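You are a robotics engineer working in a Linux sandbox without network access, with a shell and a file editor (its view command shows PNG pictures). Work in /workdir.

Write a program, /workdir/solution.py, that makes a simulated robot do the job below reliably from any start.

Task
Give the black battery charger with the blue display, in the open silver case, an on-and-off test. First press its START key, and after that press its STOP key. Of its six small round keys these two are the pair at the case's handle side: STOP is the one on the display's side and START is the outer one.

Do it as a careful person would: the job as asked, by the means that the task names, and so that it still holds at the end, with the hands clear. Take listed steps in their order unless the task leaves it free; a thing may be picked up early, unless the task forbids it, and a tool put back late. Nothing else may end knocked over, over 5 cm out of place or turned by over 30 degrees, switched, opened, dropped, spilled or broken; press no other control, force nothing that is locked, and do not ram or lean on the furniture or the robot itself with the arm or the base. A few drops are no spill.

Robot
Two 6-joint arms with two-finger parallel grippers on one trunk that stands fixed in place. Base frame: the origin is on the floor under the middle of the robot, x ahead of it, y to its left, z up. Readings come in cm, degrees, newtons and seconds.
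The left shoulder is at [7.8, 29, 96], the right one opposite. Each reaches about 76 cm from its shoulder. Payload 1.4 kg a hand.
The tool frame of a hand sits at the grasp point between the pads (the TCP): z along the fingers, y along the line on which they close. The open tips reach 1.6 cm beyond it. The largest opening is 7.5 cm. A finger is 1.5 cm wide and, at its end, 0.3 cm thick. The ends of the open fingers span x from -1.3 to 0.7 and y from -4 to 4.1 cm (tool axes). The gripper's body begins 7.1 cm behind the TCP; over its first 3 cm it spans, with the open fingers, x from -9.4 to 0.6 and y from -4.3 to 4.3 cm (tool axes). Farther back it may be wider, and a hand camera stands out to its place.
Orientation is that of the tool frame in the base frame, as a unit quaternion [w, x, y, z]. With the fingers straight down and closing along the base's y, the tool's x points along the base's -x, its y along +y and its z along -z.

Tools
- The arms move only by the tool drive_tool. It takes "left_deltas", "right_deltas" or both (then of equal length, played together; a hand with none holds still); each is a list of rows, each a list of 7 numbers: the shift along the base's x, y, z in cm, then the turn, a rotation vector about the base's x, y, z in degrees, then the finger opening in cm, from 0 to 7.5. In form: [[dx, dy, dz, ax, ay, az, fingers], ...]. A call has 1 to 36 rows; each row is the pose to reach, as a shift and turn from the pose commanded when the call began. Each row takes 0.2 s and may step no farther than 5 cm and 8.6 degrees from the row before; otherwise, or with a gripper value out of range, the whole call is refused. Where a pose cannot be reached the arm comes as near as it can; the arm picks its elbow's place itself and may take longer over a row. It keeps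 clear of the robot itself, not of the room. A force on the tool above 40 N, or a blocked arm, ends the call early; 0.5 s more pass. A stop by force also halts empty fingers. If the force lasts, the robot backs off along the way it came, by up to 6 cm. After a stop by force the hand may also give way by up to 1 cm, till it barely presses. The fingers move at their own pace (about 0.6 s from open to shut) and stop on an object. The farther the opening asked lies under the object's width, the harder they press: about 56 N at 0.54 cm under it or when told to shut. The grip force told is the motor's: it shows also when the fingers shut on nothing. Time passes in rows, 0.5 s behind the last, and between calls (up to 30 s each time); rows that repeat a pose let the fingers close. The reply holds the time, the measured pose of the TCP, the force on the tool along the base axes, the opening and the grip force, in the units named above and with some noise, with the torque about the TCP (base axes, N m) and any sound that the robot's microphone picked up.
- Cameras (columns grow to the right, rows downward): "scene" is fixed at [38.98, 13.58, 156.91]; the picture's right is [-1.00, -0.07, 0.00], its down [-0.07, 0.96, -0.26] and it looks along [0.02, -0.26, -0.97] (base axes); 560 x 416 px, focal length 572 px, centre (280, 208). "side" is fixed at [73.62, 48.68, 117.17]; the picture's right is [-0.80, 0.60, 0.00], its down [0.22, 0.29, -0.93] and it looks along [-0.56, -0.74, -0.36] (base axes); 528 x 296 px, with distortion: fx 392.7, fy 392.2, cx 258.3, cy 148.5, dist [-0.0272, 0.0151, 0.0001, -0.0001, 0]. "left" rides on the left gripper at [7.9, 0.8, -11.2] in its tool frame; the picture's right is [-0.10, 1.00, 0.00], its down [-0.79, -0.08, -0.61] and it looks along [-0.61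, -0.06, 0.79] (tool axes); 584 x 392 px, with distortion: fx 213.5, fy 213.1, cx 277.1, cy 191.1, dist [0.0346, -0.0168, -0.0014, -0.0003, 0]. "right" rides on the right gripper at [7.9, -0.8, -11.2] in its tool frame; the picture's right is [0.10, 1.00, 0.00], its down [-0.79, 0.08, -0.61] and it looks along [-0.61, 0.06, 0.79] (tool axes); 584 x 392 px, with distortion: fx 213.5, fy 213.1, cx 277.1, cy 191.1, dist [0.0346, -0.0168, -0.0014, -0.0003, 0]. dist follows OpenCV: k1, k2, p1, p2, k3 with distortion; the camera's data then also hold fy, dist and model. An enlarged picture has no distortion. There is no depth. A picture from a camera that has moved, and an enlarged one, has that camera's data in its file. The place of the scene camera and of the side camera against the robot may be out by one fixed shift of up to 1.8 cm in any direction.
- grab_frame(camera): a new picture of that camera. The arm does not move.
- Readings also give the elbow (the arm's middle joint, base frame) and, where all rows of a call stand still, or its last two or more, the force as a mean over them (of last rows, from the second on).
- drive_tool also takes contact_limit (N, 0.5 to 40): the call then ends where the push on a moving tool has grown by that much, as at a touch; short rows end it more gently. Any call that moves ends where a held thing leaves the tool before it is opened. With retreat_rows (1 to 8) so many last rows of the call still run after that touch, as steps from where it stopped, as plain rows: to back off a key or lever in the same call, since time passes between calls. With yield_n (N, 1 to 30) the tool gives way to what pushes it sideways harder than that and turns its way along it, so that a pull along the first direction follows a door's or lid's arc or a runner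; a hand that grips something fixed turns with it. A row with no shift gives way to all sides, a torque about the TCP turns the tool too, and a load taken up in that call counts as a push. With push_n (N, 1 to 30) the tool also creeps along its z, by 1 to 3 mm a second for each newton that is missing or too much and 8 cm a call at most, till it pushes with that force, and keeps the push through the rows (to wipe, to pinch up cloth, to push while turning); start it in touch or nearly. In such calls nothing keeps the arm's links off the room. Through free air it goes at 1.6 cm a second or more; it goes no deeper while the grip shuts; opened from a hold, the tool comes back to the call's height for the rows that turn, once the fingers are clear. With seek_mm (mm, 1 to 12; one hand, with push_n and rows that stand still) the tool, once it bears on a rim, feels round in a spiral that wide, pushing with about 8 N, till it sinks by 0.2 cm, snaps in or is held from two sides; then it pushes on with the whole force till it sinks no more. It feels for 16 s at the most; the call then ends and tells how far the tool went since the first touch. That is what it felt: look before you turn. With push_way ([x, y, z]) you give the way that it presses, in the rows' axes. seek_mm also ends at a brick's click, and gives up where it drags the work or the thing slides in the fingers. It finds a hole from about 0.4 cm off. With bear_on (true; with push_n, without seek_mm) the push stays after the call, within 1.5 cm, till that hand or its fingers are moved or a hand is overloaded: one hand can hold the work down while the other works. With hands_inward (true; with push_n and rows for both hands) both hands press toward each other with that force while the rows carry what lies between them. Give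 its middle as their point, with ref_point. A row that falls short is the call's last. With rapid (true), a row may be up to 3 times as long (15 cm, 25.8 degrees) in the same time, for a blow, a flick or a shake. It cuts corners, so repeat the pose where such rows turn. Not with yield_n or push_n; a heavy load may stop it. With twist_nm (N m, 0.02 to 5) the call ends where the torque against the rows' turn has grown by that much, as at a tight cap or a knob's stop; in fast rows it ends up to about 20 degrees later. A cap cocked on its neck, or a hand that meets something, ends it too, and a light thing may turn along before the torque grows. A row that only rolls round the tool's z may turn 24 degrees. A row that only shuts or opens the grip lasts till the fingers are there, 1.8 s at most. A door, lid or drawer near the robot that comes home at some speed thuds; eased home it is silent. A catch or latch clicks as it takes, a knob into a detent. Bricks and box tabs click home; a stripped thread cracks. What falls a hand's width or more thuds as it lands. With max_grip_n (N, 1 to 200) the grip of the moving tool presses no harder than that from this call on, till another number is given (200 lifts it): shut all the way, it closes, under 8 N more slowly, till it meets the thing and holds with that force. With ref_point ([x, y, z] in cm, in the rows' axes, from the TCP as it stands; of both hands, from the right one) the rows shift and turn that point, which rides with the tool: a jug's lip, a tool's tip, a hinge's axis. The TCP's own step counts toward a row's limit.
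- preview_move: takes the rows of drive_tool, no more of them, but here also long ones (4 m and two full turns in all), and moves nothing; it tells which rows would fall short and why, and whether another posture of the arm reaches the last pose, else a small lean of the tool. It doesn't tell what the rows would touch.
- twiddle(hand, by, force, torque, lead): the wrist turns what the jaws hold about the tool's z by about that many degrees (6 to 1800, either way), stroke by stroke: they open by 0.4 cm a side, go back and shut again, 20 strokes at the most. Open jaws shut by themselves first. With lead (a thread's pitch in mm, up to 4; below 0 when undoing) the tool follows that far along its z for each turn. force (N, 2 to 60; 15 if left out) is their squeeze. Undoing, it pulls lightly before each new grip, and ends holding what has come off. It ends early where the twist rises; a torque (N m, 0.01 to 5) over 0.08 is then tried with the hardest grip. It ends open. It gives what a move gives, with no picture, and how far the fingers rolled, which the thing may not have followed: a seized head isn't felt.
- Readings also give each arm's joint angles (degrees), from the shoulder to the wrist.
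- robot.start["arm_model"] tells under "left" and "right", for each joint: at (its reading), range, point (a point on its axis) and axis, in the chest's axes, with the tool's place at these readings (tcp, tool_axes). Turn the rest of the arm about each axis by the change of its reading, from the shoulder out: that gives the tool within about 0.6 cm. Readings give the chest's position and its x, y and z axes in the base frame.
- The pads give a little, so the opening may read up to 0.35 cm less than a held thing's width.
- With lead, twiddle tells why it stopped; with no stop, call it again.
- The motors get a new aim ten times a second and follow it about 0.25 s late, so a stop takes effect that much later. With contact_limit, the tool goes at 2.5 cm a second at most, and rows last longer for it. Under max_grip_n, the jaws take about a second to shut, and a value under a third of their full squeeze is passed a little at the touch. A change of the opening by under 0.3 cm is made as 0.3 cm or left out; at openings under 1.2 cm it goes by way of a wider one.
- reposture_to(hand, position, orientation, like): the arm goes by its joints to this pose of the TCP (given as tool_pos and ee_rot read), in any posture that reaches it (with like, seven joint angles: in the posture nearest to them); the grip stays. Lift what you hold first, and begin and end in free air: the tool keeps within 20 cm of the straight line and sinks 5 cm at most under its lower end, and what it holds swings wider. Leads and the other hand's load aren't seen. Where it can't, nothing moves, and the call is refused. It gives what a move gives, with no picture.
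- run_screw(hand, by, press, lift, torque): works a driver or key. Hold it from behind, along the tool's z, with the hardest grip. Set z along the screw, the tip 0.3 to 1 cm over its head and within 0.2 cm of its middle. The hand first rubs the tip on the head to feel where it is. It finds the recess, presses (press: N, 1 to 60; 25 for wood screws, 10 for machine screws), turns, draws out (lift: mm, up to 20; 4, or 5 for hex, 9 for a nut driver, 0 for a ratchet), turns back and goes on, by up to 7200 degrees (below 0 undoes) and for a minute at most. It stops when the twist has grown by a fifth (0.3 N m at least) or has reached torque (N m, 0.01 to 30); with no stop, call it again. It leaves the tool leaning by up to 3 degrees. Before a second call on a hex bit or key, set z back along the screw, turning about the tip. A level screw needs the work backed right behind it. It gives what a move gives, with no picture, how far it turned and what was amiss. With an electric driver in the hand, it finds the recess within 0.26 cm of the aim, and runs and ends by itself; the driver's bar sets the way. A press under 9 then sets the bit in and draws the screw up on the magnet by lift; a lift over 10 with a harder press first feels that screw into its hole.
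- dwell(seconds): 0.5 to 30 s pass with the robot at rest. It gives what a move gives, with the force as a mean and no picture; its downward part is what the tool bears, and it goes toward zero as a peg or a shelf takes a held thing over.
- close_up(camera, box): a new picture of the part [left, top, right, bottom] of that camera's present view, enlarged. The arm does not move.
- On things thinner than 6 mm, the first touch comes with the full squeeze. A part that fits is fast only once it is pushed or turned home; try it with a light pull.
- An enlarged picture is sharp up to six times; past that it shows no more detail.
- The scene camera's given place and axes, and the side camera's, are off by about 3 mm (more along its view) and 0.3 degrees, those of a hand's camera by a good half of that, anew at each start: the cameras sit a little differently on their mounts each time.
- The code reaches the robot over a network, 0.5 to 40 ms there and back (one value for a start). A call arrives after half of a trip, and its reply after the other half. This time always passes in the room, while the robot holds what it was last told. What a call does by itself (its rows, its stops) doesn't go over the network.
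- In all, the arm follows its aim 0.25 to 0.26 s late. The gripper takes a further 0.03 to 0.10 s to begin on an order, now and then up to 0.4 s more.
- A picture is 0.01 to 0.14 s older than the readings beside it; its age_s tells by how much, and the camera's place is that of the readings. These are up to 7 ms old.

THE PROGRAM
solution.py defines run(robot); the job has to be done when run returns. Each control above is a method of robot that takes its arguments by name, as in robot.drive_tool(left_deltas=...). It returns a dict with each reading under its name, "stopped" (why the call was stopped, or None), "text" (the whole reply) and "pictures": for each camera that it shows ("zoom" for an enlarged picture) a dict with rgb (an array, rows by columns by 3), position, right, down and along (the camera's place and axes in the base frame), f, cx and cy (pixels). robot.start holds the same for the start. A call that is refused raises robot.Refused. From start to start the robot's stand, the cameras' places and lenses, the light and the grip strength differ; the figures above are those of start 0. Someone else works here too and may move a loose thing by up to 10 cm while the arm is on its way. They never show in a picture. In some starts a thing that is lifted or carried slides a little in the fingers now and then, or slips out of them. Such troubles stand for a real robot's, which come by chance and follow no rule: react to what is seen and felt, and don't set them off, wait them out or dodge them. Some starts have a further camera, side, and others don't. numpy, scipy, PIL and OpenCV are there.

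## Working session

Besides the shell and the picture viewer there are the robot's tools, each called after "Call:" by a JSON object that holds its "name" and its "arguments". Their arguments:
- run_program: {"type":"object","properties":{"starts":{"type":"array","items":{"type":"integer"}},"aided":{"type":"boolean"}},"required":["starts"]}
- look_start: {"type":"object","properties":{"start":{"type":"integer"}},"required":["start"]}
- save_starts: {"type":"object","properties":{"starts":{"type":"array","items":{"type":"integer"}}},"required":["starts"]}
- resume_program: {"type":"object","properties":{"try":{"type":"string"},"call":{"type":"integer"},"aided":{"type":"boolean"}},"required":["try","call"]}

Start 0 reads:
clock: 0.0
left_tool_pos: [30.11, 14.42, 96.49]
left_ee_rot: [0.003, 0.0, 1.0, -0.006]
left_ft_force: [0.8, 0.0, 0.1]
left_moment: [-0.04, 0.05, -0.02]
left_opening: 7.49
left_finger_force: 0.0
left_joint angles: [28.4, 11.1, 0.0, 95.8, 72.6, 89.5, 28.4]
left_elbow: [12.21, 26.6, 121.91]
right_tool_pos: [30.17, -14.32, 99.46]
right_ee_rot: [0.002, -0.002, 1.0, -0.002]
right_ft_force: [-0.2, -0.6, -1.1]
right_moment: [-0.04, -0.01, -0.01]
right_opening: 7.49
right_finger_force: 0.0
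right_joint angles: [28.9, 11.8, 0.0, 88.2, 80.0, 90.3, 28.7]
right_elbow: [12.51, -26.42, 121.8]
chest position: [-0.0, -0.0, 95.99]
chest axes: [[1.0, 0.0, 0.0], [0.0, 1.0, 0.0], [0.0, 0.0, 1.0]]
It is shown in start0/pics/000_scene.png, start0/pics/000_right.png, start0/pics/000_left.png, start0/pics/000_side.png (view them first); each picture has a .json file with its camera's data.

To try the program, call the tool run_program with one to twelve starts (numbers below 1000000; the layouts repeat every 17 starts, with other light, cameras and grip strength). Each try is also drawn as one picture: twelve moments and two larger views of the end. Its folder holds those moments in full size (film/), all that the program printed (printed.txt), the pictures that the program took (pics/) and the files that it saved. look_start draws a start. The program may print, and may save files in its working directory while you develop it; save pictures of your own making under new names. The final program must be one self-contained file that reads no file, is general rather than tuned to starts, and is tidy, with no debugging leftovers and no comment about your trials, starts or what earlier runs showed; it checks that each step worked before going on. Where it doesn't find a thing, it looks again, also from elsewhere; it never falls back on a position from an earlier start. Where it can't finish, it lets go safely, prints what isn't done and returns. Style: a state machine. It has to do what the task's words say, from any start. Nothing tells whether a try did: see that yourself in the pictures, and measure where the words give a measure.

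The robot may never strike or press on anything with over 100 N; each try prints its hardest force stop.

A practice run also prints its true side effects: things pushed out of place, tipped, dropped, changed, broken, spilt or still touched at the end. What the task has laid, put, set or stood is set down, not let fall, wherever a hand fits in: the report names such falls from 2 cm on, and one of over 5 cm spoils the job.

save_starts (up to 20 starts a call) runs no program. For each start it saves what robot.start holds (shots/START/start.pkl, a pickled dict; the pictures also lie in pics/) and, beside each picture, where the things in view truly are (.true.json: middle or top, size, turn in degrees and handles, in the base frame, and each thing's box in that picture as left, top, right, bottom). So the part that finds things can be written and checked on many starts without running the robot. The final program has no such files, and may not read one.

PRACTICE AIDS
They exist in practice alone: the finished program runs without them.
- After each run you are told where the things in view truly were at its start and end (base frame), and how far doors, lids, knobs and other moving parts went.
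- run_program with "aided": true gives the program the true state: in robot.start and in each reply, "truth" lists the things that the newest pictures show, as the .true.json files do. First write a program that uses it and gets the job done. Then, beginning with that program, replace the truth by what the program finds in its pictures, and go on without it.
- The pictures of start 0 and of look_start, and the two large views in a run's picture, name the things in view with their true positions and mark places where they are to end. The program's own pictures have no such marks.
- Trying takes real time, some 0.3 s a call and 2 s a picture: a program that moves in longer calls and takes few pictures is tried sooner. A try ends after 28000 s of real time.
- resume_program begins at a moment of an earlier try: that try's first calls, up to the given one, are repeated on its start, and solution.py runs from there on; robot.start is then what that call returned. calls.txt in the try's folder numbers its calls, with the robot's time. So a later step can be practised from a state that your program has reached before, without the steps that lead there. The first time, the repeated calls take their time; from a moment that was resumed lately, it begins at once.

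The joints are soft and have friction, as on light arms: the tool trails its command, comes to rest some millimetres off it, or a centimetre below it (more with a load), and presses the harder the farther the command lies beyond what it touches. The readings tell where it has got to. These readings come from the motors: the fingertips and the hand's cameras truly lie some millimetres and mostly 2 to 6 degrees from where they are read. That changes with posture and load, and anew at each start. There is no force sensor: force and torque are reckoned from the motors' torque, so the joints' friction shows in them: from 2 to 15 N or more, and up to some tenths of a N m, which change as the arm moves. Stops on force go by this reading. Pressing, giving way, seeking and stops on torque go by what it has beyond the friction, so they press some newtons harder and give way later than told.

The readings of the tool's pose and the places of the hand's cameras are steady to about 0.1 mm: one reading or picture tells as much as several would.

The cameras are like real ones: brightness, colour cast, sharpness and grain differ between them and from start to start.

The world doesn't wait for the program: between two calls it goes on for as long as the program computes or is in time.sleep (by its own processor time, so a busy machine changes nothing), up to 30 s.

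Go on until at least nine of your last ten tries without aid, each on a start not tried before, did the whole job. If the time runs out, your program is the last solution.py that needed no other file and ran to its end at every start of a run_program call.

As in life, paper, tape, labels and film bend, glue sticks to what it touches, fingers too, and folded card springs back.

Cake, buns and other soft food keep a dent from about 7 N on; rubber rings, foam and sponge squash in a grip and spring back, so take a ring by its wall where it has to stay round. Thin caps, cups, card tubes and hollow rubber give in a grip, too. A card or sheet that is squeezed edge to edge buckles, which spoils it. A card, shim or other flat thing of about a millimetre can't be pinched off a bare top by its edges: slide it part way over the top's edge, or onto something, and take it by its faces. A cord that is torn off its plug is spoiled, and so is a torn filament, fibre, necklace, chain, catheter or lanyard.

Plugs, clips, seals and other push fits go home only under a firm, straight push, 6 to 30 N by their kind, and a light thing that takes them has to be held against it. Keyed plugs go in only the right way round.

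```bash
cd /workdir; ls -laR . | head -50; cat start0/pics/*.json
```

```text
.:
total 16
drwxr-xr-x  4 agent agent 4096 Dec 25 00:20 .
drwxr-xr-x 22 root  root  4096 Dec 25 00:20 ..
drwxr-xr-x  2 agent agent 4096 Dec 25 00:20 pics
drwxr-xr-x  3 agent agent 4096 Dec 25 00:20 start0

./pics:
total 8
drwxr-xr-x 2 agent agent 4096 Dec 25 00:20 .
drwxr-xr-x 4 agent agent 4096 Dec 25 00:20 ..

./start0:
total 12
drwxr-xr-x 3 agent agent 4096 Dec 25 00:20 .
drwxr-xr-x 4 agent agent 4096 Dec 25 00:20 ..
drwxr-xr-x 2 agent agent 4096 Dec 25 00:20 pics

./start0/pics:
total 1168
drwxr-xr-x 2 agent agent   4096 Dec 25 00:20 .
drwxr-xr-x 3 agent agent   4096 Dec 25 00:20 ..
-rw-r--r-- 1 agent agent    277 Jan  1  1970 000_left.json
-rw-r--r-- 1 agent agent 308353 Jan  1  1970 000_left.png
-rw-r--r-- 1 agent agent    274 Jan  1  1970 000_right.json
-rw-r--r-- 1 agent agent 309755 Jan  1  1970 000_right.png
-rw-r--r-- 1 agent agent    196 Jan  1  1970 000_scene.json
-rw-r--r-- 1 agent agent 323487 Jan  1  1970 000_scene.png
-rw-r--r-- 1 agent agent    275 Jan  1  1970 000_side.json
-rw-r--r-- 1 agent agent 224387 Jan  1  1970 000_side.png
{"position": [21.95, 15.27, 107.75], "right": [0.0981, 0.9952, -0.0104], "down": [0.7849, -0.0709, 0.6157], "along": [0.6119, -0.0686, -0.788], "f": 213.5, "cx": 277.1, "cy": 191.1, "fy": 213.1, "dist": [0.0346, -0.0168, -0.0014, -0.0003, 0], "model": "radial", "age_s": 0.024}{"position": [22.3, -15.1, 110.85], "right": [-0.1001, 0.995, -0.0031], "down": [0.7849, 0.0809, 0.6144], "along": [0.6115, 0.0591, -0.789], "f": 213.5, "cx": 277.1, "cy": 191.1, "fy": 213.1, "dist": [0.0346, -0.0168, -0.0014, -0.0003, 0], "model": "radial", "age_s": 0.033}{"position": [38.98, 13.58, 156.91], "right": [-0.9976, -0.0695, 0.0], "down": [-0.0672, 0.9637, -0.2583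], "along": [0.018, -0.2577, -0.9661], "f": 571.5, "cx": 280.0, "cy": 208.0, "age_s": 0.033}{"position": [73.62, 48.68, 117.17], "right": [-0.7977, 0.6031, 0.0], "down": [0.2197, 0.2906, -0.9313], "along": [-0.5617, -0.7429, -0.3643], "f": 392.7, "cx": 258.3, "cy": 148.5, "fy": 392.2, "dist": [-0.0272, 0.0151, 0.0001, -0.0001, 0], "model": "radial", "age_s": 0.022}
```

View /workdir/start0/pics/000_scene.png

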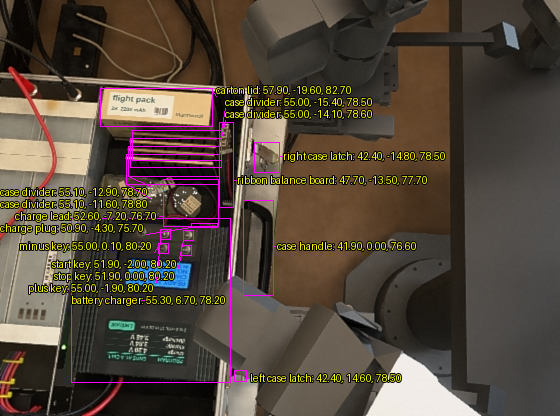

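View /workdir/start0/pics/000_right.png

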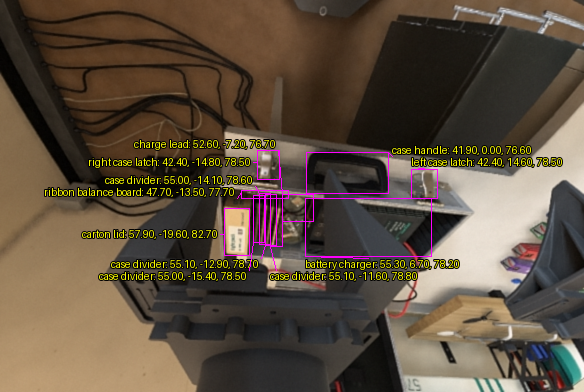

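View /workdir/start0/pics/000_left.png

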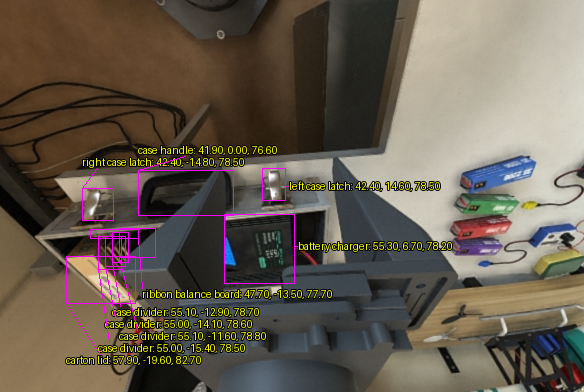

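View /workdir/start0/pics/000_side.png

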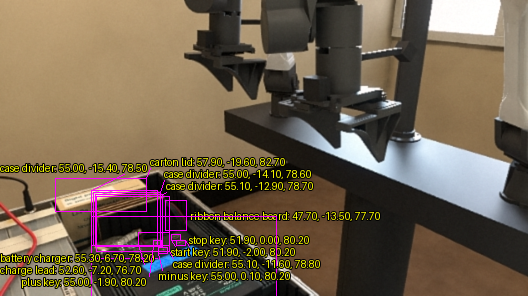

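Call:
{"name": "save_starts", "arguments": {"starts": [0,1,2,3,4,5,6,7,8,9,10,11,12,13,14,15,16]}}

```text
shots/0: start.pkl, pics/000_scene.true.json, pics/000_right.true.json, pics/000_left.true.json, pics/000_side.true.json
shots/1: start.pkl, pics/000_scene.true.json, pics/000_right.true.json, pics/000_left.true.json, pics/000_side.true.json
shots/2: start.pkl, pics/000_scene.true.json, pics/000_right.true.json, pics/000_left.true.json, pics/000_side.true.json
shots/3: start.pkl, pics/000_scene.true.json, pics/000_right.true.json, pics/000_left.true.json, pics/000_side.true.json
shots/4: start.pkl, pics/000_scene.true.json, pics/000_right.true.json, pics/000_left.true.json, pics/000_side.true.json
shots/5: start.pkl, pics/000_scene.true.json, pics/000_right.true.json, pics/000_left.true.json, pics/000_side.true.json
shots/6: start.pkl, pics/000_scene.true.json, pics/000_right.true.json, pics/000_left.true.json, pics/000_side.true.json
shots/7: start.pkl, pics/000_scene.true.json, pics/000_right.true.json, pics/000_left.true.json, pics/000_side.true.json
shots/8: start.pkl, pics/000_scene.true.json, pics/000_right.true.json, pics/000_left.true.json, pics/000_side.true.json
shots/9: start.pkl, pics/000_scene.true.json, pics/000_right.true.json, pics/000_left.true.json, pics/000_side.true.json
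shots/10: start.pkl, pics/000_scene.true.json, pics/000_right.true.json, pics/000_left.true.json, pics/000_side.true.json
shots/11: start.pkl, pics/000_scene.true.json, pics/000_right.true.json, pics/000_left.true.json, pics/000_side.true.json
shots/12: start.pkl, pics/000_scene.true.json, pics/000_right.true.json, pics/000_left.true.json, pics/000_side.true.json
shots/13: start.pkl, pics/000_scene.true.json, pics/000_right.true.json, pics/000_left.true.json, pics/000_side.true.json
shots/14: start.pkl, pics/000_scene.true.json, pics/000_right.true.json, pics/000_left.true.json, pics/000_side.true.json
shots/15: start.pkl, pics/000_scene.true.json, pics/000_right.true.json, pics/000_left.true.json, pics/000_side.true.json
shots/16: start.pkl, pics/000_scene.true.json, pics/000_right.true.json, pics/000_left.true.json, pics/000_side.true.json
```

```bash
cd /workdir; ls -R shots/0; cat shots/0/pics/000_scene.true.json; python3 -c "
import pickle
d=pickle.load(open('shots/0/start.pkl','rb'))
for k,v in d.items():
    if k=='pictures':
        for c,p in v.items():
            print(c,{a:(b if a!='rgb' else b.shape) for a,b in p.items()})
    else: print(k,':',v)
"; nproc; free -g; python3 -c "import cv2,scipy,numpy,sys;print(cv2.__version__,scipy.__version__,numpy.__version__,sys.version)"; pip list 2>/dev/null
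```

```text
shots/0:
pics
start.pkl

shots/0/pics:
000_left.json
000_left.png
000_left.true.json
000_right.json
000_right.png
000_right.true.json
000_scene.json
000_scene.png
000_scene.true.json
000_side.json
000_side.png
000_side.true.json
{"time_s": 0.0, "things": [{"name": "start key", "centre": [51.9, -2.0, 80.2], "handles": [[51.9, -2.0, 80.4]], "moves": "slides", "axis": [0.0, 0.0, -1.0], "now": -0.0, "shut_open": [0.0, 0.2], "box": [183, 230, 193, 240]}, {"name": "stop key", "centre": [51.9, 0.0, 80.2], "handles": [[51.9, 0.0, 80.4]], "moves": "slides", "axis": [0.0, 0.0, -1.0], "now": -0.0, "shut_open": [0.0, 0.2], "box": [181, 245, 191, 255]}, {"name": "left case latch", "centre": [42.4, 14.6, 78.5], "handles": [[41.3, 14.8, 77.1]], "moves": "turns", "axis": [0.0, -1.0, 0.0], "pivot": [43.8, 14.8, 80.8], "now": 146.0, "shut_open": [0.0, 146.0], "box": [234, 370, 246, 381]}, {"name": "right case latch", "centre": [42.4, -14.8, 78.5], "handles": [[41.3, -14.9, 77.1]], "moves": "turns", "axis": [0.0, -1.0, 0.0], "pivot": [43.8, -14.9, 80.8], "now": 146.0, "shut_open": [0.0, 146.0], "box": [254, 142, 279, 172]}, {"name": "case handle", "centre": [41.9, 0.0, 76.6], "handles": [[41.4, 0.0, 75.7]], "moves": "turns", "axis": [0.0, 1.0, 0.0], "pivot": [44.1, 0.0, 79.8], "now": 33.0, "shut_open": [33.0, 165.0], "box": [243, 200, 273, 295]}, {"name": "ribbon balance board", "centre": [47.7, -13.5, 77.7], "size": [11.4, 2.6, 5.7], "yaw": -90.0, "tilt": 0, "foot_top_z": [74.9, 80.6], "box": [219, 122, 233, 207]}, {"name": "battery charger", "centre": [55.3, 6.7, 78.2], "size": [19.8, 18.0, 6.7], "yaw": -90.0, "tilt": 0, "foot_top_z": [74.9, 81.6], "box": [71, 218, 230, 382]}, {"name": "case divider", "centre": [55.1, -12.9, 78.7], "size": [1.2, 11.8, 7.6], "yaw": -90.0, "tilt":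 0, "foot_top_z": [74.9, 82.5], "box": [128, 146, 219, 176]}, {"name": "case divider", "centre": [55.0, -14.1, 78.6], "size": [1.2, 11.8, 7.4], "yaw": -90.0, "tilt": 0, "foot_top_z": [74.9, 82.3], "box": [130, 138, 221, 167]}, {"name": "case divider", "centre": [55.1, -11.6, 78.8], "size": [1.2, 11.8, 7.8], "yaw": -90.0, "tilt": 0, "foot_top_z": [74.9, 82.6], "box": [126, 154, 219, 184]}, {"name": "case divider", "centre": [55.0, -15.4, 78.5], "size": [1.2, 11.8, 7.2], "yaw": -90.0, "tilt": 0, "foot_top_z": [74.9, 82.1], "box": [132, 130, 221, 160]}, {"name": "charge lead", "centre": [52.6, -7.2, 76.7], "corners": [[55.5, -8.9, 77.2], [55.5, -3.1, 78.6], [49.1, -5.7, 76.5], [51.2, -10.4, 76.1]], "top_z": 78.8, "box": [163, 179, 218, 226]}, {"name": "charge plug", "centre": [50.9, -4.3, 75.7], "size": [1.6, 0.9, 2.9], "yaw": 154.0, "tilt": 90, "foot_top_z": [74.9, 76.5], "box": [191, 223, 217, 227]}, {"name": "carton lid", "centre": [57.9, -19.6, 82.7], "handles": [[57.9, -21.7, 82.7]], "moves": "turns", "axis": [-1.0, 0.0, 0.0], "pivot": [57.9, -17.0, 82.7], "now": -0.0, "shut_open": [0.0, 130.0], "box": [100, 88, 212, 126]}, {"name": "minus key", "centre": [55.0, 0.1, 80.2], "handles": [[55.0, 0.1, 80.4]], "moves": "slides", "axis": [0.0, 0.0, -1.0], "now": -0.0, "shut_open": [0.0, 0.2], "box": [158, 243, 168, 253]}, {"name": "plus key", "centre": [55.0, -1.9, 80.2], "handles": [[55.0, -1.9, 80.4]], "moves": "slides", "axis": [0.0, 0.0, -1.0], "now": -0.0, "shut_open": [0.0, 0.2], "box": [160, 229, 170, 239]}]}stopped : None
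text : clock: 0.0
left_tool_pos: [30.11, 14.42, 96.49]
left_ee_rot: [0.003, 0.0, 1.0, -0.006]
left_ft_force: [0.8, 0.0, 0.1]
left_moment: [-0.04, 0.05, -0.02]
left_opening: 7.49
left_finger_force: 0.0
left_joint angles: [28.4, 11.1, 0.0, 95.8, 72.6, 89.5, 28.4]
left_elbow: [12.21, 26.6, 121.91]
right_tool_pos: [30.17, -14.32, 99.46]
right_ee_rot: [0.002, -0.002, 1.0, -0.002]
right_ft_force: [-0.2, -0.6, -1.1]
right_moment: [-0.04, -0.01, -0.01]
right_opening: 7.49
right_finger_force: 0.0
right_joint angles: [28.9, 11.8, 0.0, 88.2, 80.0, 90.3, 28.7]
right_elbow: [12.51, -26.42, 121.8]
chest position: [-0.0, -0.0, 95.99]
chest axes: [[1.0, 0.0, 0.0], [0.0, 1.0, 0.0], [0.0, 0.0, 1.0]]
clock : 0.0
left_tool_pos : [30.11, 14.42, 96.49]
left_ee_rot : [0.003, 0.0, 1.0, -0.006]
left_ft_force : [0.8, 0.0, 0.1]
left_moment : [-0.04, 0.05, -0.02]
left_opening : 7.49
left_finger_force : 0.0
left_joint angles : [28.4, 11.1, 0.0, 95.8, 72.6, 89.5, 28.4]
left_elbow : [12.21, 26.6, 121.91]
right_tool_pos : [30.17, -14.32, 99.46]
right_ee_rot : [0.002, -0.002, 1.0, -0.002]
right_ft_force : [-0.2, -0.6, -1.1]
right_moment : [-0.04, -0.01, -0.01]
right_opening : 7.49
right_finger_force : 0.0
right_joint angles : [28.9, 11.8, 0.0, 88.2, 80.0, 90.3, 28.7]
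right_elbow : [12.51, -26.42, 121.8]
chest position : [-0.0, -0.0, 95.99]
chest axes : [[1.0, 0.0, 0.0], [0.0, 1.0, 0.0], [0.0, 0.0, 1.0]]
scene {'position': array([ 38.98,  13.58, 156.91]), 'right': array([-0.9976, -0.0695,  0.    ]), 'down': array([-0.0672,  0.9637, -0.2583]), 'along': array([ 0.018 , -0.2577, -0.9661]), 'f': 571.5, 'cx': 280.0, 'cy': 208.0, 'age_s': 0.033, 'rgb': (416, 560, 3)}
right {'position': array([ 22.3 , -15.1 , 110.85]), 'right': array([-0.1001,  0.995 , -0.0031]), 'down': array([0.7849, 0.0809, 0.6144]), 'along': array([ 0.6115,  0.0591, -0.789 ]), 'f': 213.5, 'cx': 277.1, 'cy': 191.1, 'fy': 213.1, 'dist': array([ 0.0346, -0.0168, -0.0014, -0.0003,  0.    ]), 'model': 'radial', 'age_s': 0.033, 'rgb': (392, 584, 3)}
left {'position': array([ 21.95,  15.27, 107.75]), 'right': array([ 0.0981,  0.9952, -0.0104]), 'down': array([ 0.7849, -0.0709,  0.6157]), 'along': array([ 0.6119, -0.0686, -0.788 ]), 'f': 213.5, 'cx': 277.1, 'cy': 191.1, 'fy': 213.1, 'dist': array([ 0.0346, -0.0168, -0.0014, -0.0003,  0.    ]), 'model': 'radial', 'age_s': 0.024, 'rgb': (392, 584, 3)}
side {'position': array([ 73.62,  48.68, 117.17]), 'right': array([-0.7977,  0.6031,  0.    ]), 'down': array([ 0.2197,  0.2906, -0.9313]), 'along': array([-0.5617, -0.7429, -0.3643]), 'f': 392.7, 'cx': 258.3, 'cy': 148.5, 'fy': 392.2, 'dist': array([-0.0272,  0.0151,  0.0001, -0.0001,  0.    ]), 'model': 'radial', 'age_s': 0.022, 'rgb': (296, 528, 3)}
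arm_model : {'left': {'at': [28.41, 11.05, 0.0, 95.83, 72.58, 89.54, 28.41], 'range': [[-148.0, 173.0], [-88.0, 118.0], [0.0, 0.0], [2.0, 175.0], [-88.0, 88.0], [2.0, 178.0], [-118.0, 118.0]], 'point': [[6.0, 30.0, -4.09], [7.76, 29.05, 0.0], [7.76, 29.05, 0.0], [12.21, 26.64, 25.91], [34.36, 14.65, 24.54], [37.9, 12.74, 17.18], [34.44, 14.58, 13.61]], 'axis': [[0.0, 0.0, -1.0], [0.4758, 0.8795, 0.0], [0.0, 0.0, 0.0], [0.4758, 0.8795, 0.0], [0.4758, 0.8795, 0.0], [0.8795, -0.4758, 0.0094], [-0.0045, 0.0115, 0.9999]], 'slides': [False, False, False, False, False, False, False], 'tcp': [30.1, 14.43, 0.49], 'tool_axes': [[-1.0, 0.0001, -0.0045], [0.0001, 0.9999, -0.0115], [0.0045, -0.0115, -0.9999]]}, 'right': {'at': [28.93, 11.79, 0.0, 88.16, 79.96, 90.3, 28.75], 'range': [[-148.0, 173.0], [-88.0, 118.0], [0.0, 0.0], [2.0, 175.0], [-88.0, 88.0], [2.0, 178.0], [-118.0, 118.0]], 'point': [[6.0, -30.0, -4.09], [7.75, -29.03, 0.0], [7.75, -29.03, 0.0], [12.47, -26.42, 25.84], [34.5, -14.25, 27.52], [37.97, -12.33, 20.12], [34.52, -14.26, 16.59]], 'axis': [[0.0, 0.0, 1.0], [-0.4838, 0.8752, 0.0], [0.0, 0.0, 0.0], [-0.4838, 0.8752, 0.0], [-0.4838, 0.8752, 0.0], [-0.8752, -0.4838, -0.0016], [0.0039, -0.0038, -1.0]], 'slides': [False, False, False, False, False, False, False], 'tcp': [30.18, -14.32, 3.47], 'tool_axes': [[-1.0, -0.0032, -0.0039], [-0.0032, 1.0, -0.0038], [0.0039, -0.0038, -1.0]]}}
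2
               total        used        free      shared  buff/cache   available
Mem:               3           0           3           0           0           3
Swap:              0           0           0
4.12.0 1.16.1 2.3.5 3.13.15 (main, Aug  5 2026, 12:25:43) [GCC 15.3.0]
```

```bash
cd /workdir; mkdir -p tmp; cat > mont.py <<'E'
import pickle,sys,numpy as np,cv2
def load(s): return pickle.load(open(f'shots/{s}/start.pkl','rb'))
def mont(ims,cols,path):
    h=max(i.shape[0] for i in ims);w=max(i.shape[1] for i in ims)
    rows=(len(ims)+cols-1)//cols
    M=np.zeros((rows*h,cols*w,3),np.uint8)
    for k,i in enumerate(ims):
        if i.ndim==2: i=np.dstack([i]*3)
        M[k//cols*h:k//cols*h+i.shape[0],k%cols*w:k%cols*w+i.shape[1]]=i
    cv2.imwrite(path,M[...,::-1])
if __name__=='__main__':
    ims=[]
    for s in range(17):
        d=load(s);i=np.ascontiguousarray(d['pictures']['scene']['rgb'])
        cv2.putText(i,str(s),(5,25),0,0.9,(255,255,0),2);ims.append(i)
        print(s,list(d['pictures']),i.shape,d['pictures']['scene']['position'],d['pictures']['scene']['f'],d['left_tool_pos'],d['right_tool_pos'],d['chest position'])
    mont(ims[:9],3,'tmp/m0.png');mont(ims[9:],3,'tmp/m1.png')
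E
python3 mont.py
```

```text
0 ['scene', 'right', 'left', 'side'] (416, 560, 3) [ 38.98  13.58 156.91] 571.5 [30.11, 14.42, 96.49] [30.17, -14.32, 99.46] [-0.0, -0.0, 95.99]
1 ['scene', 'right', 'left', 'side'] (416, 560, 3) [ 32.34 -23.3  155.08] 571.5 [30.44, 13.77, 96.45] [34.83, -18.63, 96.46] [-0.0, 0.01, 95.99]
2 ['scene', 'right', 'left', 'side'] (416, 560, 3) [ 26.48  -4.69 156.93] 571.5 [31.89, 9.96, 96.51] [34.5, -19.38, 96.45] [0.0, 0.01, 95.99]
3 ['scene', 'right', 'left', 'side'] (416, 560, 3) [ 52.49  22.15 153.26] 571.5 [30.69, 12.95, 98.81] [31.4, -11.02, 99.49] [-0.01, 0.01, 95.98]
4 ['scene', 'right', 'left', 'side'] (416, 560, 3) [ 20.8    6.75 191.09] 571.5 [29.94, 14.46, 96.46] [30.76, -13.14, 98.91] [-0.0, 0.01, 95.99]
5 ['scene', 'right', 'left', 'side'] (416, 560, 3) [ 61.46  -1.68 158.75] 571.5 [31.3, 11.28, 98.53] [30.06, -15.25, 102.69] [-0.0, -0.0, 96.0]
6 ['scene', 'right', 'left', 'side'] (416, 560, 3) [ 38.49 -14.02 156.89] 571.5 [31.36, 11.54, 96.47] [30.18, -14.31, 96.45] [0.01, 0.02, 95.99]
7 ['scene', 'right', 'left', 'side'] (416, 560, 3) [ 19.77   2.62 191.14] 571.5 [30.01, 14.45, 102.44] [30.66, -12.86, 96.48] [0.01, -0.01, 96.0]
8 ['scene', 'right', 'left', 'side'] (416, 560, 3) [ 24.93  -4.43 156.36] 532.2 [31.94, 9.77, 96.54] [31.02, -12.39, 96.52] [0.0, -0.0, 96.0]
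9 ['scene', 'right', 'left', 'side'] (416, 560, 3) [ 44.82 -21.31 154.68] 571.5 [31.94, 9.88, 96.52] [30.37, -13.18, 96.45] [-0.0, 0.01, 96.01]
10 ['scene', 'right', 'left', 'side'] (416, 560, 3) [ 44.11 -18.07 156.  ] 571.5 [30.94, 12.22, 99.75] [31.18, -12.11, 96.52] [0.01, 0.02, 96.0]
11 ['scene', 'right', 'left', 'side'] (416, 560, 3) [ 20.48   6.36 191.61] 571.5 [31.1, 11.69, 96.51] [30.82, -12.66, 96.47] [0.0, 0.01, 96.03]
12 ['scene', 'right', 'left', 'side'] (416, 560, 3) [ 25.7   -2.96 156.67] 571.5 [31.55, 11.08, 96.51] [29.83, -14.75, 96.45] [-0.01, 0.0, 96.0]
13 ['scene', 'right', 'left', 'side'] (416, 560, 3) [ 20.86  -3.87 154.25] 571.5 [31.04, 12.21, 99.66] [30.85, -12.18, 96.41] [0.01, 0.01, 96.0]
14 ['scene', 'right', 'left', 'side'] (416, 560, 3) [ 14.78   3.44 190.03] 571.5 [31.06, 11.91, 96.52] [31.63, -10.88, 96.54] [0.02, 0.01, 96.01]
15 ['scene', 'right', 'left', 'side'] (416, 560, 3) [ 52.81 -20.8  155.76] 571.5 [31.12, 12.36, 96.48] [29.28, -15.9, 103.0] [0.01, 0.0, 95.99]
16 ['scene', 'right', 'left', 'side'] (416, 560, 3) [ 51.99  -2.33 160.61] 571.5 [31.66, 10.78, 96.5] [29.29, -15.85, 99.3] [0.01, -0.01, 95.98]
```

View /workdir/tmp/m0.png

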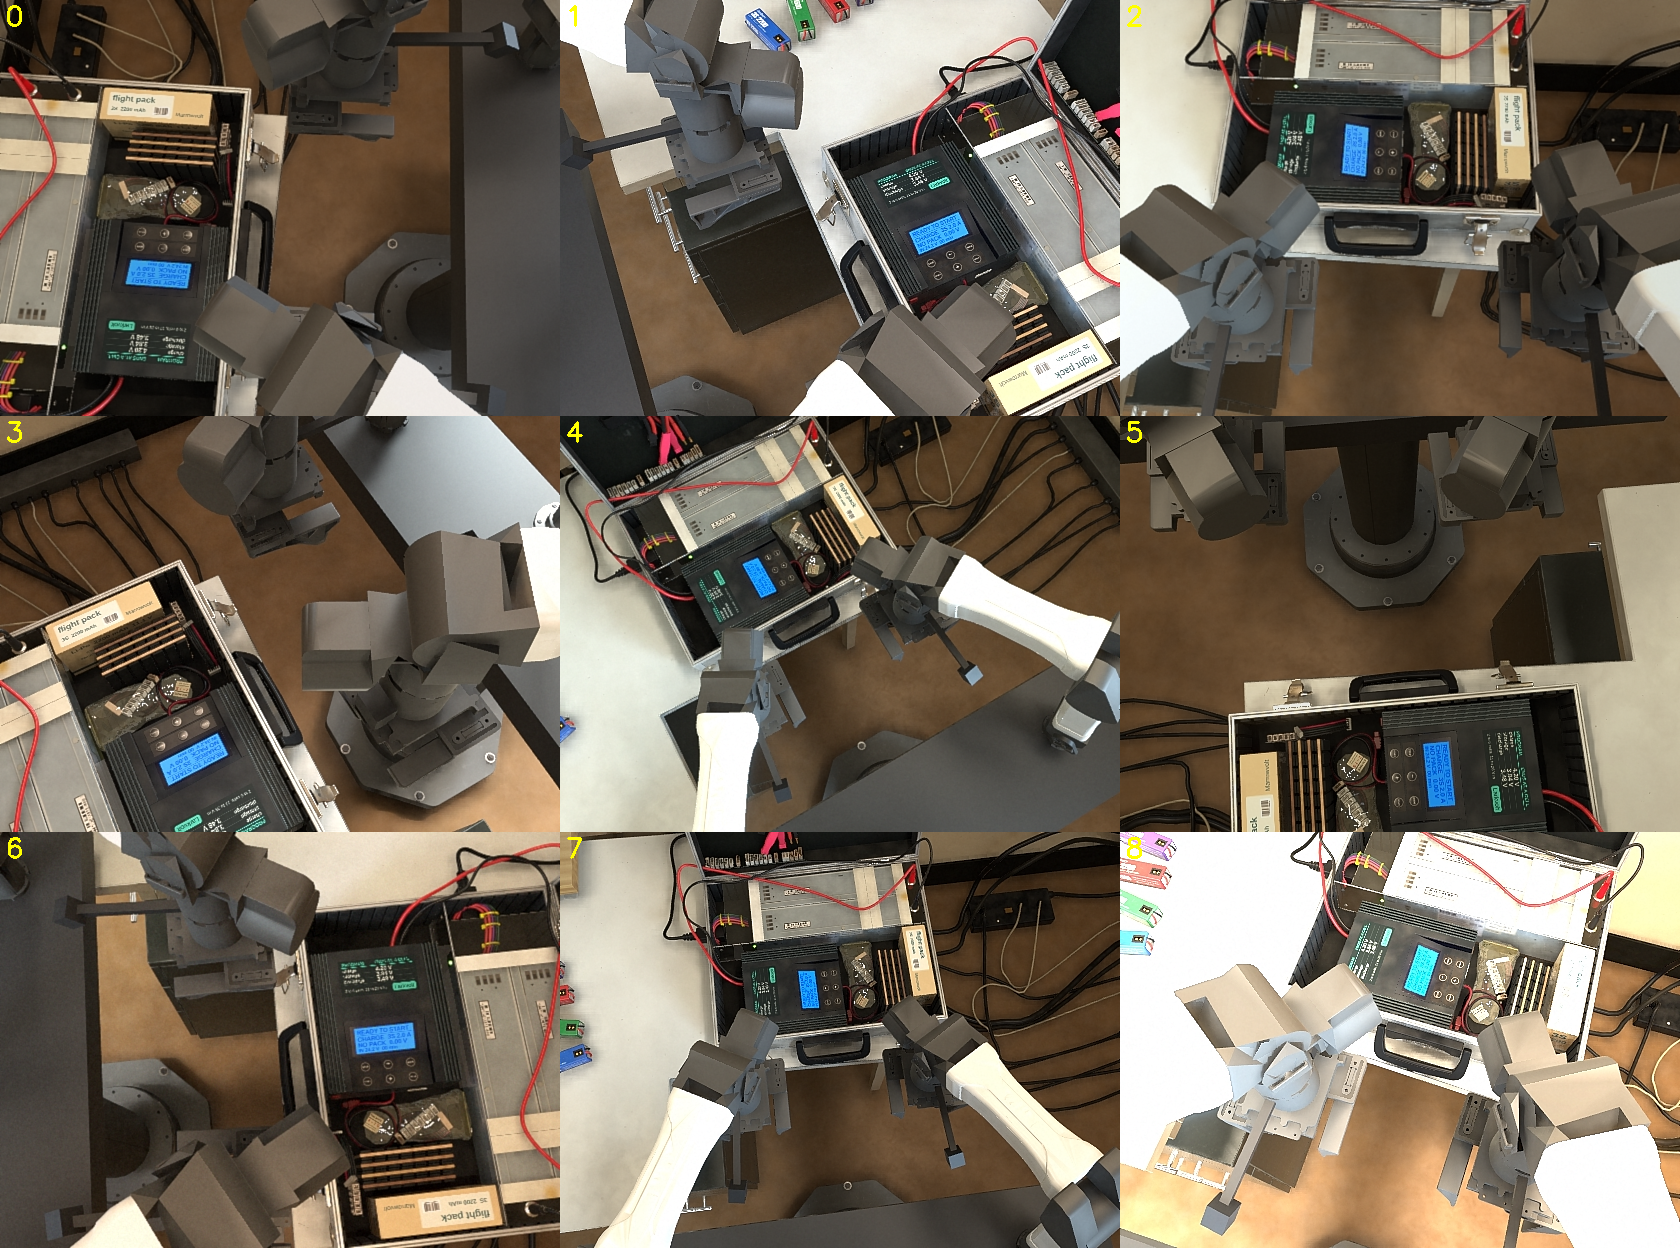

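View /workdir/tmp/m1.png

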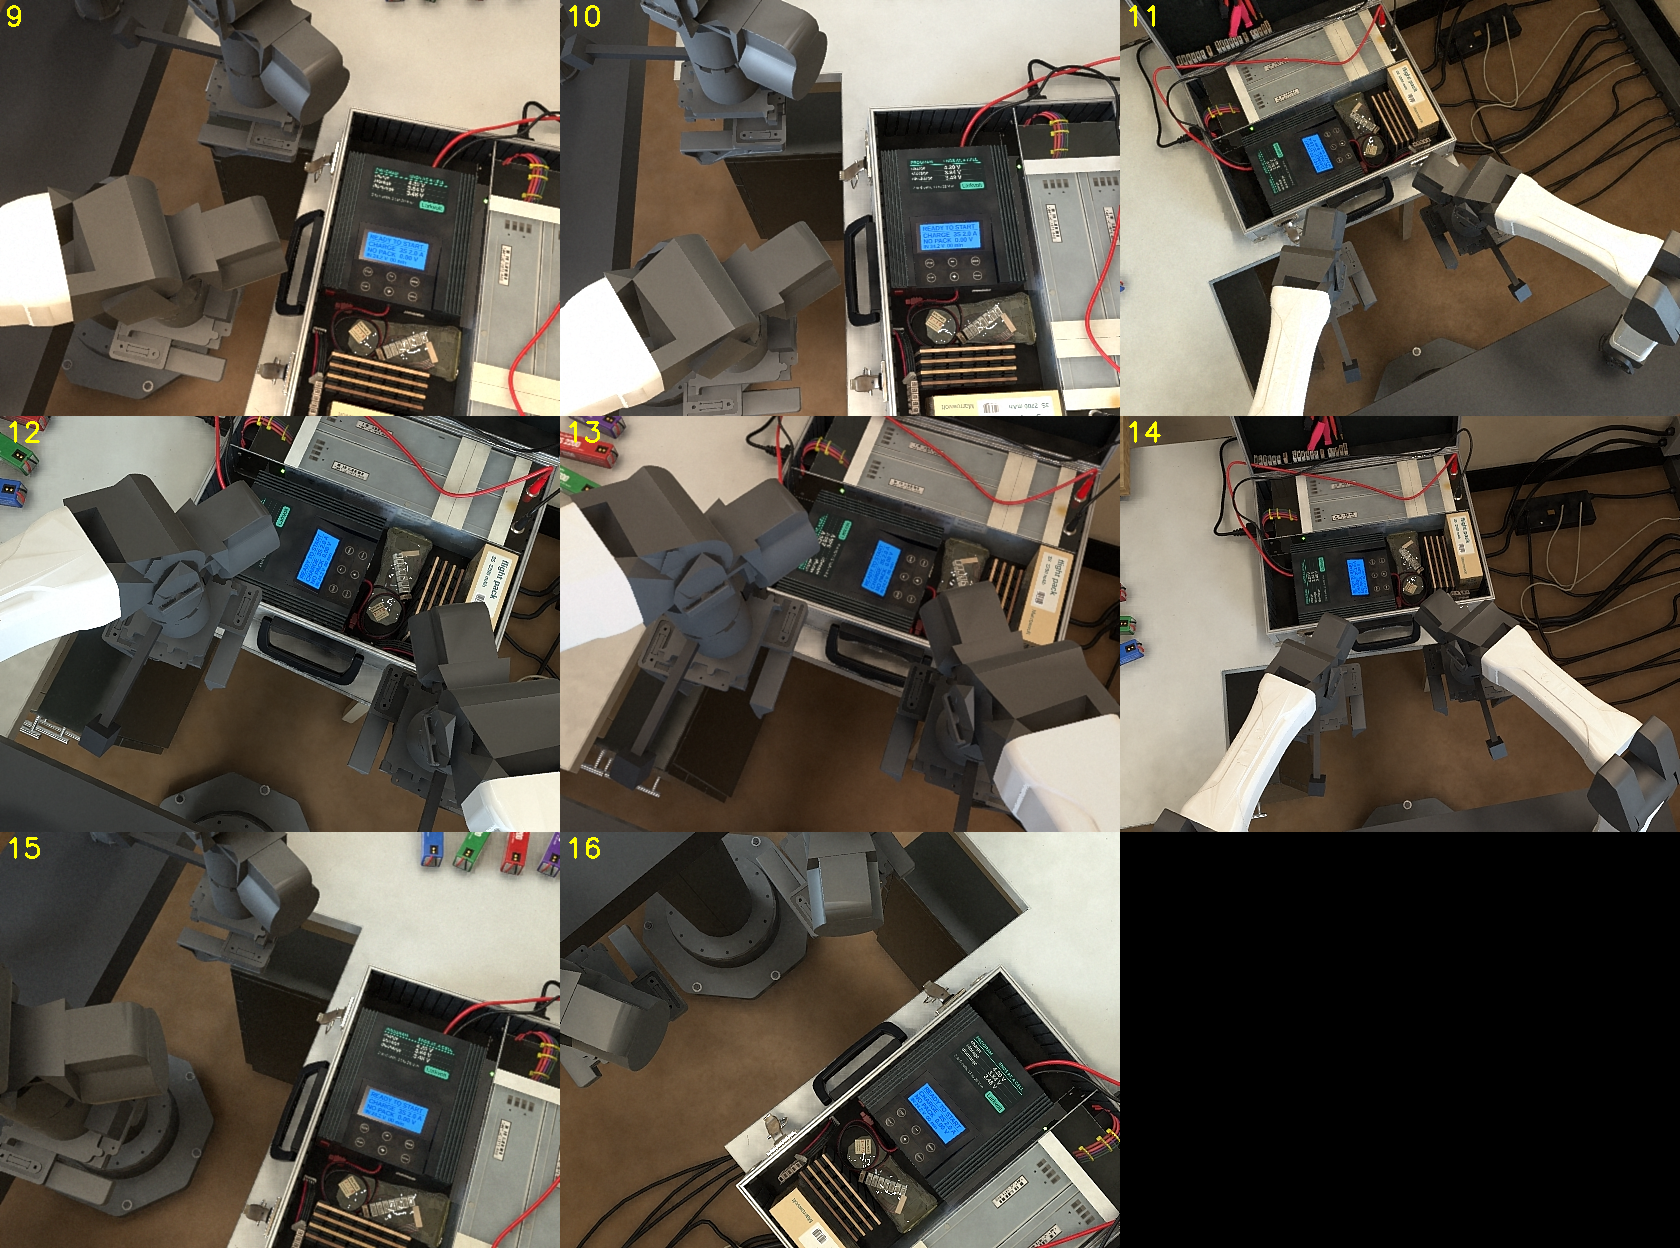

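```bash
cd /workdir; cat > truth.py <<'E'
import json,glob
def things(s):
    T={}
    for f in sorted(glob.glob(f'shots/{s}/pics/*.true.json')):
        for t in json.load(open(f))['things']: T.setdefault(t['name'],t)
    return T
if __name__=='__main__':
  for s in range(17):
    T=things(s)
    print(s,*[ (n.split()[0],T[n]['centre']) for n in ['start key','stop key','plus key','minus key','case handle'] if n in T],T['battery charger']['centre'],T['battery charger']['yaw'],T['battery charger']['size'],T['battery charger']['foot_top_z'])
  print(set(n for s in range(17) for n in things(s)))
E
python3 truth.py
```

```text
0 ('start', [51.9, -2.0, 80.2]) ('stop', [51.9, 0.0, 80.2]) ('plus', [55.0, -1.9, 80.2]) ('minus', [55.0, 0.1, 80.2]) ('case', [41.9, 0.0, 76.6]) [55.3, 6.7, 78.2] -90.0 [19.8, 18.0, 6.7] [74.9, 81.6]Traceback (most recent call last):
  File "/workdir/truth.py", line 10, in <module>
    print(s,*[ (n.split()[0],T[n]['centre']) for n in ['start key','stop key','plus key','minus key','case handle'] if n in T],T['battery charger']['centre'],T['battery charger']['yaw'],T['battery charger']['size'],T['battery charger']['foot_top_z'])
                                                                                                                               ~^^^^^^^^^^^^^^^^^^^
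KeyError: 'battery charger'
```

```bash
cd /workdir; cat > truth.py <<'E'
import json,glob
def things(s):
    T={}
    for f in sorted(glob.glob(f'shots/{s}/pics/*.true.json')):
        for t in json.load(open(f))['things']: T.setdefault(t['name'],t)
    return T
if __name__=='__main__':
  for s in range(17):
    T=things(s)
    c=[t for n,t in T.items() if 'charger' in n]
    print(s,*[ (n.split()[0],T[n]['centre']) for n in ['start key','stop key','plus key','minus key','case handle'] if n in T],[(t['name'],t['centre'],t.get('yaw'),t.get('size')) for t in c])
  N={}
  for s in range(17):
    for n,t in things(s).items(): N.setdefault(n,(s,t))
  for n,(s,t) in N.items(): print(s,{k:v for k,v in t.items() if k!='box'})
E
python3 truth.py
```

```text
0 ('start', [51.9, -2.0, 80.2]) ('stop', [51.9, 0.0, 80.2]) ('plus', [55.0, -1.9, 80.2]) ('minus', [55.0, 0.1, 80.2]) ('case', [41.9, 0.0, 76.6]) [('battery charger', [55.3, 6.7, 78.2], -90.0, [19.8, 18.0, 6.7])]
1 ('start', [56.9, -2.0, 80.2]) ('stop', [56.9, 0.0, 80.2]) ('plus', [60.0, -1.9, 80.2]) ('minus', [60.0, 0.1, 80.2]) ('case', [46.9, 0.0, 76.6]) []
2 ('start', [61.9, -2.0, 80.2]) ('stop', [61.9, 0.0, 80.2]) ('minus', [65.0, 0.1, 80.2]) ('case', [51.9, 0.0, 76.6]) [('battery charger', [65.3, 6.7, 78.2], -90.0, [19.8, 18.0, 6.7])]
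3 ('start', [51.9, -2.0, 80.2]) ('stop', [51.9, 0.0, 80.2]) ('plus', [55.0, -1.9, 80.2]) ('minus', [55.0, 0.1, 80.2]) ('case', [41.9, 0.0, 76.6]) [('battery charger', [55.3, 6.7, 78.2], -90.0, [19.8, 18.0, 6.7])]
4 ('start', [56.9, -2.0, 80.2]) ('stop', [56.9, 0.0, 80.2]) ('plus', [60.0, -2.0, 80.2]) ('minus', [60.0, 0.0, 80.2]) ('case', [46.9, 0.0, 76.6]) [('battery charger', [60.4, 6.7, 78.2], -90.0, [19.8, 18.0, 6.7])]
5 ('start', [61.9, -2.0, 80.2]) ('stop', [61.9, 0.0, 80.2]) ('plus', [65.0, -2.0, 80.2]) ('minus', [65.0, 0.0, 80.2]) ('case', [51.9, 0.0, 76.6]) [('battery charger', [65.4, 6.7, 78.2], -90.0, [19.8, 18.0, 6.7])]
6 ('start', [51.9, -2.0, 80.2]) ('stop', [51.9, 0.0, 80.2]) ('plus', [55.0, -1.9, 80.2]) ('minus', [55.0, 0.1, 80.2]) ('case', [41.9, 0.0, 76.6]) [('battery charger', [55.3, 6.7, 78.2], -90.0, [19.8, 18.0, 6.7])]
7 ('start', [56.9, -2.0, 80.2]) ('stop', [56.9, 0.0, 80.2]) ('plus', [60.0, -2.0, 80.2]) ('minus', [60.0, 0.0, 80.2]) ('case', [46.9, 0.0, 76.6]) []
8 ('start', [61.9, -2.0, 80.2]) ('stop', [61.9, 0.0, 80.2]) ('plus', [65.0, -2.0, 80.2]) ('minus', [65.0, 0.0, 80.2]) ('case', [51.9, 0.0, 76.6]) [('battery charger', [65.4, 6.7, 78.2], -90.0, [19.8, 18.0, 6.7])]
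9 ('start', [51.9, -2.0, 80.2]) ('stop', [51.9, 0.0, 80.2]) ('plus', [55.0, -2.0, 80.2]) ('minus', [55.0, 0.0, 80.2]) ('case', [41.9, 0.0, 76.6]) [('battery charger', [55.4, 6.7, 78.2], -90.0, [19.8, 18.0, 6.7])]
10 ('start', [56.9, -2.0, 80.2]) ('stop', [56.9, 0.0, 80.2]) ('plus', [60.0, -2.0, 80.2]) ('minus', [60.0, 0.0, 80.2]) ('case', [46.9, 0.0, 76.6]) [('battery charger', [60.4, 6.7, 78.2], -90.0, [19.8, 18.0, 6.7])]
11 ('start', [61.9, -2.0, 80.2]) ('stop', [61.9, 0.0, 80.2]) ('plus', [65.0, -2.0, 80.2]) ('minus', [65.0, 0.0, 80.2]) ('case', [51.9, 0.0, 76.6]) [('battery charger', [65.4, 6.7, 78.2], -90.0, [19.8, 18.0, 6.7])]
12 ('start', [51.9, -2.0, 80.2]) ('stop', [51.9, 0.0, 80.2]) ('plus', [55.0, -2.0, 80.2]) ('minus', [55.0, 0.0, 80.2]) ('case', [41.9, 0.0, 76.6]) [('battery charger', [55.4, 6.7, 78.2], -90.0, [19.8, 18.0, 6.7])]
13 ('start', [56.9, -2.0, 80.2]) ('stop', [56.9, 0.0, 80.2]) ('plus', [60.0, -2.0, 80.2]) ('minus', [60.0, 0.0, 80.2]) ('case', [46.9, 0.0, 76.6]) [('battery charger', [60.4, 6.7, 78.2], -90.0, [19.8, 18.0, 6.7])]
14 ('start', [61.9, -2.0, 80.2]) ('stop', [61.9, 0.0, 80.2]) ('plus', [65.0, -2.0, 80.2]) ('minus', [65.0, 0.0, 80.2]) ('case', [51.9, 0.0, 76.6]) [('battery charger', [65.4, 6.7, 78.2], -90.0, [19.8, 18.0, 6.7])]
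15 ('start', [56.9, -2.0, 80.2]) ('stop', [56.9, 0.0, 80.2]) ('plus', [60.0, -2.0, 80.2]) ('minus', [60.0, 0.0, 80.2]) ('case', [46.9, 0.0, 76.6]) [('battery charger', [60.4, 6.7, 78.2], -90.0, [19.8, 18.0, 6.7])]
16 ('start', [61.9, -2.0, 80.2]) ('stop', [61.9, 0.0, 80.2]) ('plus', [65.0, -2.0, 80.2]) ('minus', [65.0, 0.0, 80.2]) ('case', [51.9, 0.0, 76.6]) [('battery charger', [65.4, 6.7, 78.2], -90.0, [19.8, 18.0, 6.7])]
0 {'name': 'start key', 'centre': [51.9, -2.0, 80.2], 'handles': [[51.9, -2.0, 80.4]], 'moves': 'slides', 'axis': [0.0, 0.0, -1.0], 'now': -0.0, 'shut_open': [0.0, 0.2]}
0 {'name': 'stop key', 'centre': [51.9, 0.0, 80.2], 'handles': [[51.9, 0.0, 80.4]], 'moves': 'slides', 'axis': [0.0, 0.0, -1.0], 'now': -0.0, 'shut_open': [0.0, 0.2]}
0 {'name': 'left case latch', 'centre': [42.4, 14.6, 78.5], 'handles': [[41.3, 14.8, 77.1]], 'moves': 'turns', 'axis': [0.0, -1.0, 0.0], 'pivot': [43.8, 14.8, 80.8], 'now': 146.0, 'shut_open': [0.0, 146.0]}
0 {'name': 'right case latch', 'centre': [42.4, -14.8, 78.5], 'handles': [[41.3, -14.9, 77.1]], 'moves': 'turns', 'axis': [0.0, -1.0, 0.0], 'pivot': [43.8, -14.9, 80.8], 'now': 146.0, 'shut_open': [0.0, 146.0]}
0 {'name': 'case handle', 'centre': [41.9, 0.0, 76.6], 'handles': [[41.4, 0.0, 75.7]], 'moves': 'turns', 'axis': [0.0, 1.0, 0.0], 'pivot': [44.1, 0.0, 79.8], 'now': 33.0, 'shut_open': [33.0, 165.0]}
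0 {'name': 'ribbon balance board', 'centre': [47.7, -13.5, 77.7], 'size': [11.4, 2.6, 5.7], 'yaw': -90.0, 'tilt': 0, 'foot_top_z': [74.9, 80.6]}
0 {'name': 'battery charger', 'centre': [55.3, 6.7, 78.2], 'size': [19.8, 18.0, 6.7], 'yaw': -90.0, 'tilt': 0, 'foot_top_z': [74.9, 81.6]}
0 {'name': 'case divider', 'centre': [55.1, -12.9, 78.7], 'size': [1.2, 11.8, 7.6], 'yaw': -90.0, 'tilt': 0, 'foot_top_z': [74.9, 82.5]}
0 {'name': 'charge lead', 'centre': [52.6, -7.2, 76.7], 'corners': [[55.5, -8.9, 77.2], [55.5, -3.1, 78.6], [49.1, -5.7, 76.5], [51.2, -10.4, 76.1]], 'top_z': 78.8}
0 {'name': 'charge plug', 'centre': [50.9, -4.3, 75.7], 'size': [1.6, 0.9, 2.9], 'yaw': 154.0, 'tilt': 90, 'foot_top_z': [74.9, 76.5]}
0 {'name': 'carton lid', 'centre': [57.9, -19.6, 82.7], 'handles': [[57.9, -21.7, 82.7]], 'moves': 'turns', 'axis': [-1.0, 0.0, 0.0], 'pivot': [57.9, -17.0, 82.7], 'now': -0.0, 'shut_open': [0.0, 130.0]}
0 {'name': 'minus key', 'centre': [55.0, 0.1, 80.2], 'handles': [[55.0, 0.1, 80.4]], 'moves': 'slides', 'axis': [0.0, 0.0, -1.0], 'now': -0.0, 'shut_open': [0.0, 0.2]}
0 {'name': 'plus key', 'centre': [55.0, -1.9, 80.2], 'handles': [[55.0, -1.9, 80.4]], 'moves': 'slides', 'axis': [0.0, 0.0, -1.0], 'now': -0.0, 'shut_open': [0.0, 0.2]}
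1 {'name': 'battery carton', 'centre': [62.9, -19.4, 78.8], 'size': [4.7, 15.1, 7.8], 'yaw': -90.0, 'tilt': 0, 'foot_top_z': [74.9, 82.6]}
3 {'name': 'cell count key', 'centre': [58.1, -1.9, 80.2], 'handles': [[58.1, -1.9, 80.4]], 'moves': 'slides', 'axis': [0.0, 0.0, -1.0], 'now': -0.0, 'shut_open': [0.0, 0.2]}
5 {'name': 'mode key', 'centre': [68.1, 0.0, 80.2], 'handles': [[68.1, 0.0, 80.4]], 'moves': 'slides', 'axis': [0.0, 0.0, -1.0], 'now': -0.0, 'shut_open': [0.0, 0.2]}
```

```bash
cd /workdir; cat > solution.py <<'E'
import numpy as np, cv2
from scipy.spatial.transform import Rotation as R
def proj(p,X):
    d=np.array(X)-p['position'];z=d@p['along']
    return np.array([p['cx']+p['f']*(d@p['right'])/z,p['cy']+p['f']*(d@p['down'])/z])
def show(r):
    print(r['text']);print({k:(type(v).__name__) for k,v in r.items()});print({c:{a:(b if a!='rgb' else b.shape) for a,b in p.items()} for c,p in r.get('pictures',{}).items()});print('---')
def run(robot):
    s=robot.start
    K=np.array([t for t in s['truth'] if t['name']=='start key'][0]['centre']) if isinstance(s['truth'],list) else None
    print(type(s['truth']))
    if K is None:
        print(s['truth']); K=np.array([51.9,-2,80.2])
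    u=proj(s['pictures']['scene'],K+[3,3,0])
    r=robot.close_up(camera='scene',box=[int(u[0]-56),int(u[1]-48),int(u[0]+56),int(u[1]+48)]);show(r)
    p=np.array(s['right_tool_pos'])
    d=K+[0,0,10]-p
    n=12
    rows=[[*(d*(i+1)/n),0,0,0,0] for i in range(n)]
    print(robot.preview_move(right_deltas=rows)['text'])
    r=robot.drive_tool(right_deltas=rows);show(r)
    r=robot.grab_frame(camera='right');show(r)
    r=robot.close_up(camera='right',box=[200,100,400,300]);show(r)
    r=robot.drive_tool(right_deltas=[[0,0,-1*i,0,0,0,0] for i in range(1,6)]);show(r)
    r=robot.grab_frame(camera='right');show(r)
    r=robot.close_up(camera='right',box=[200,100,400,300]);show(r)
    r=robot.grab_frame(camera='scene')
    r=robot.grab_frame(camera='side')
    r=robot.grab_frame(camera='left')
E
```

```text
(no output)
```

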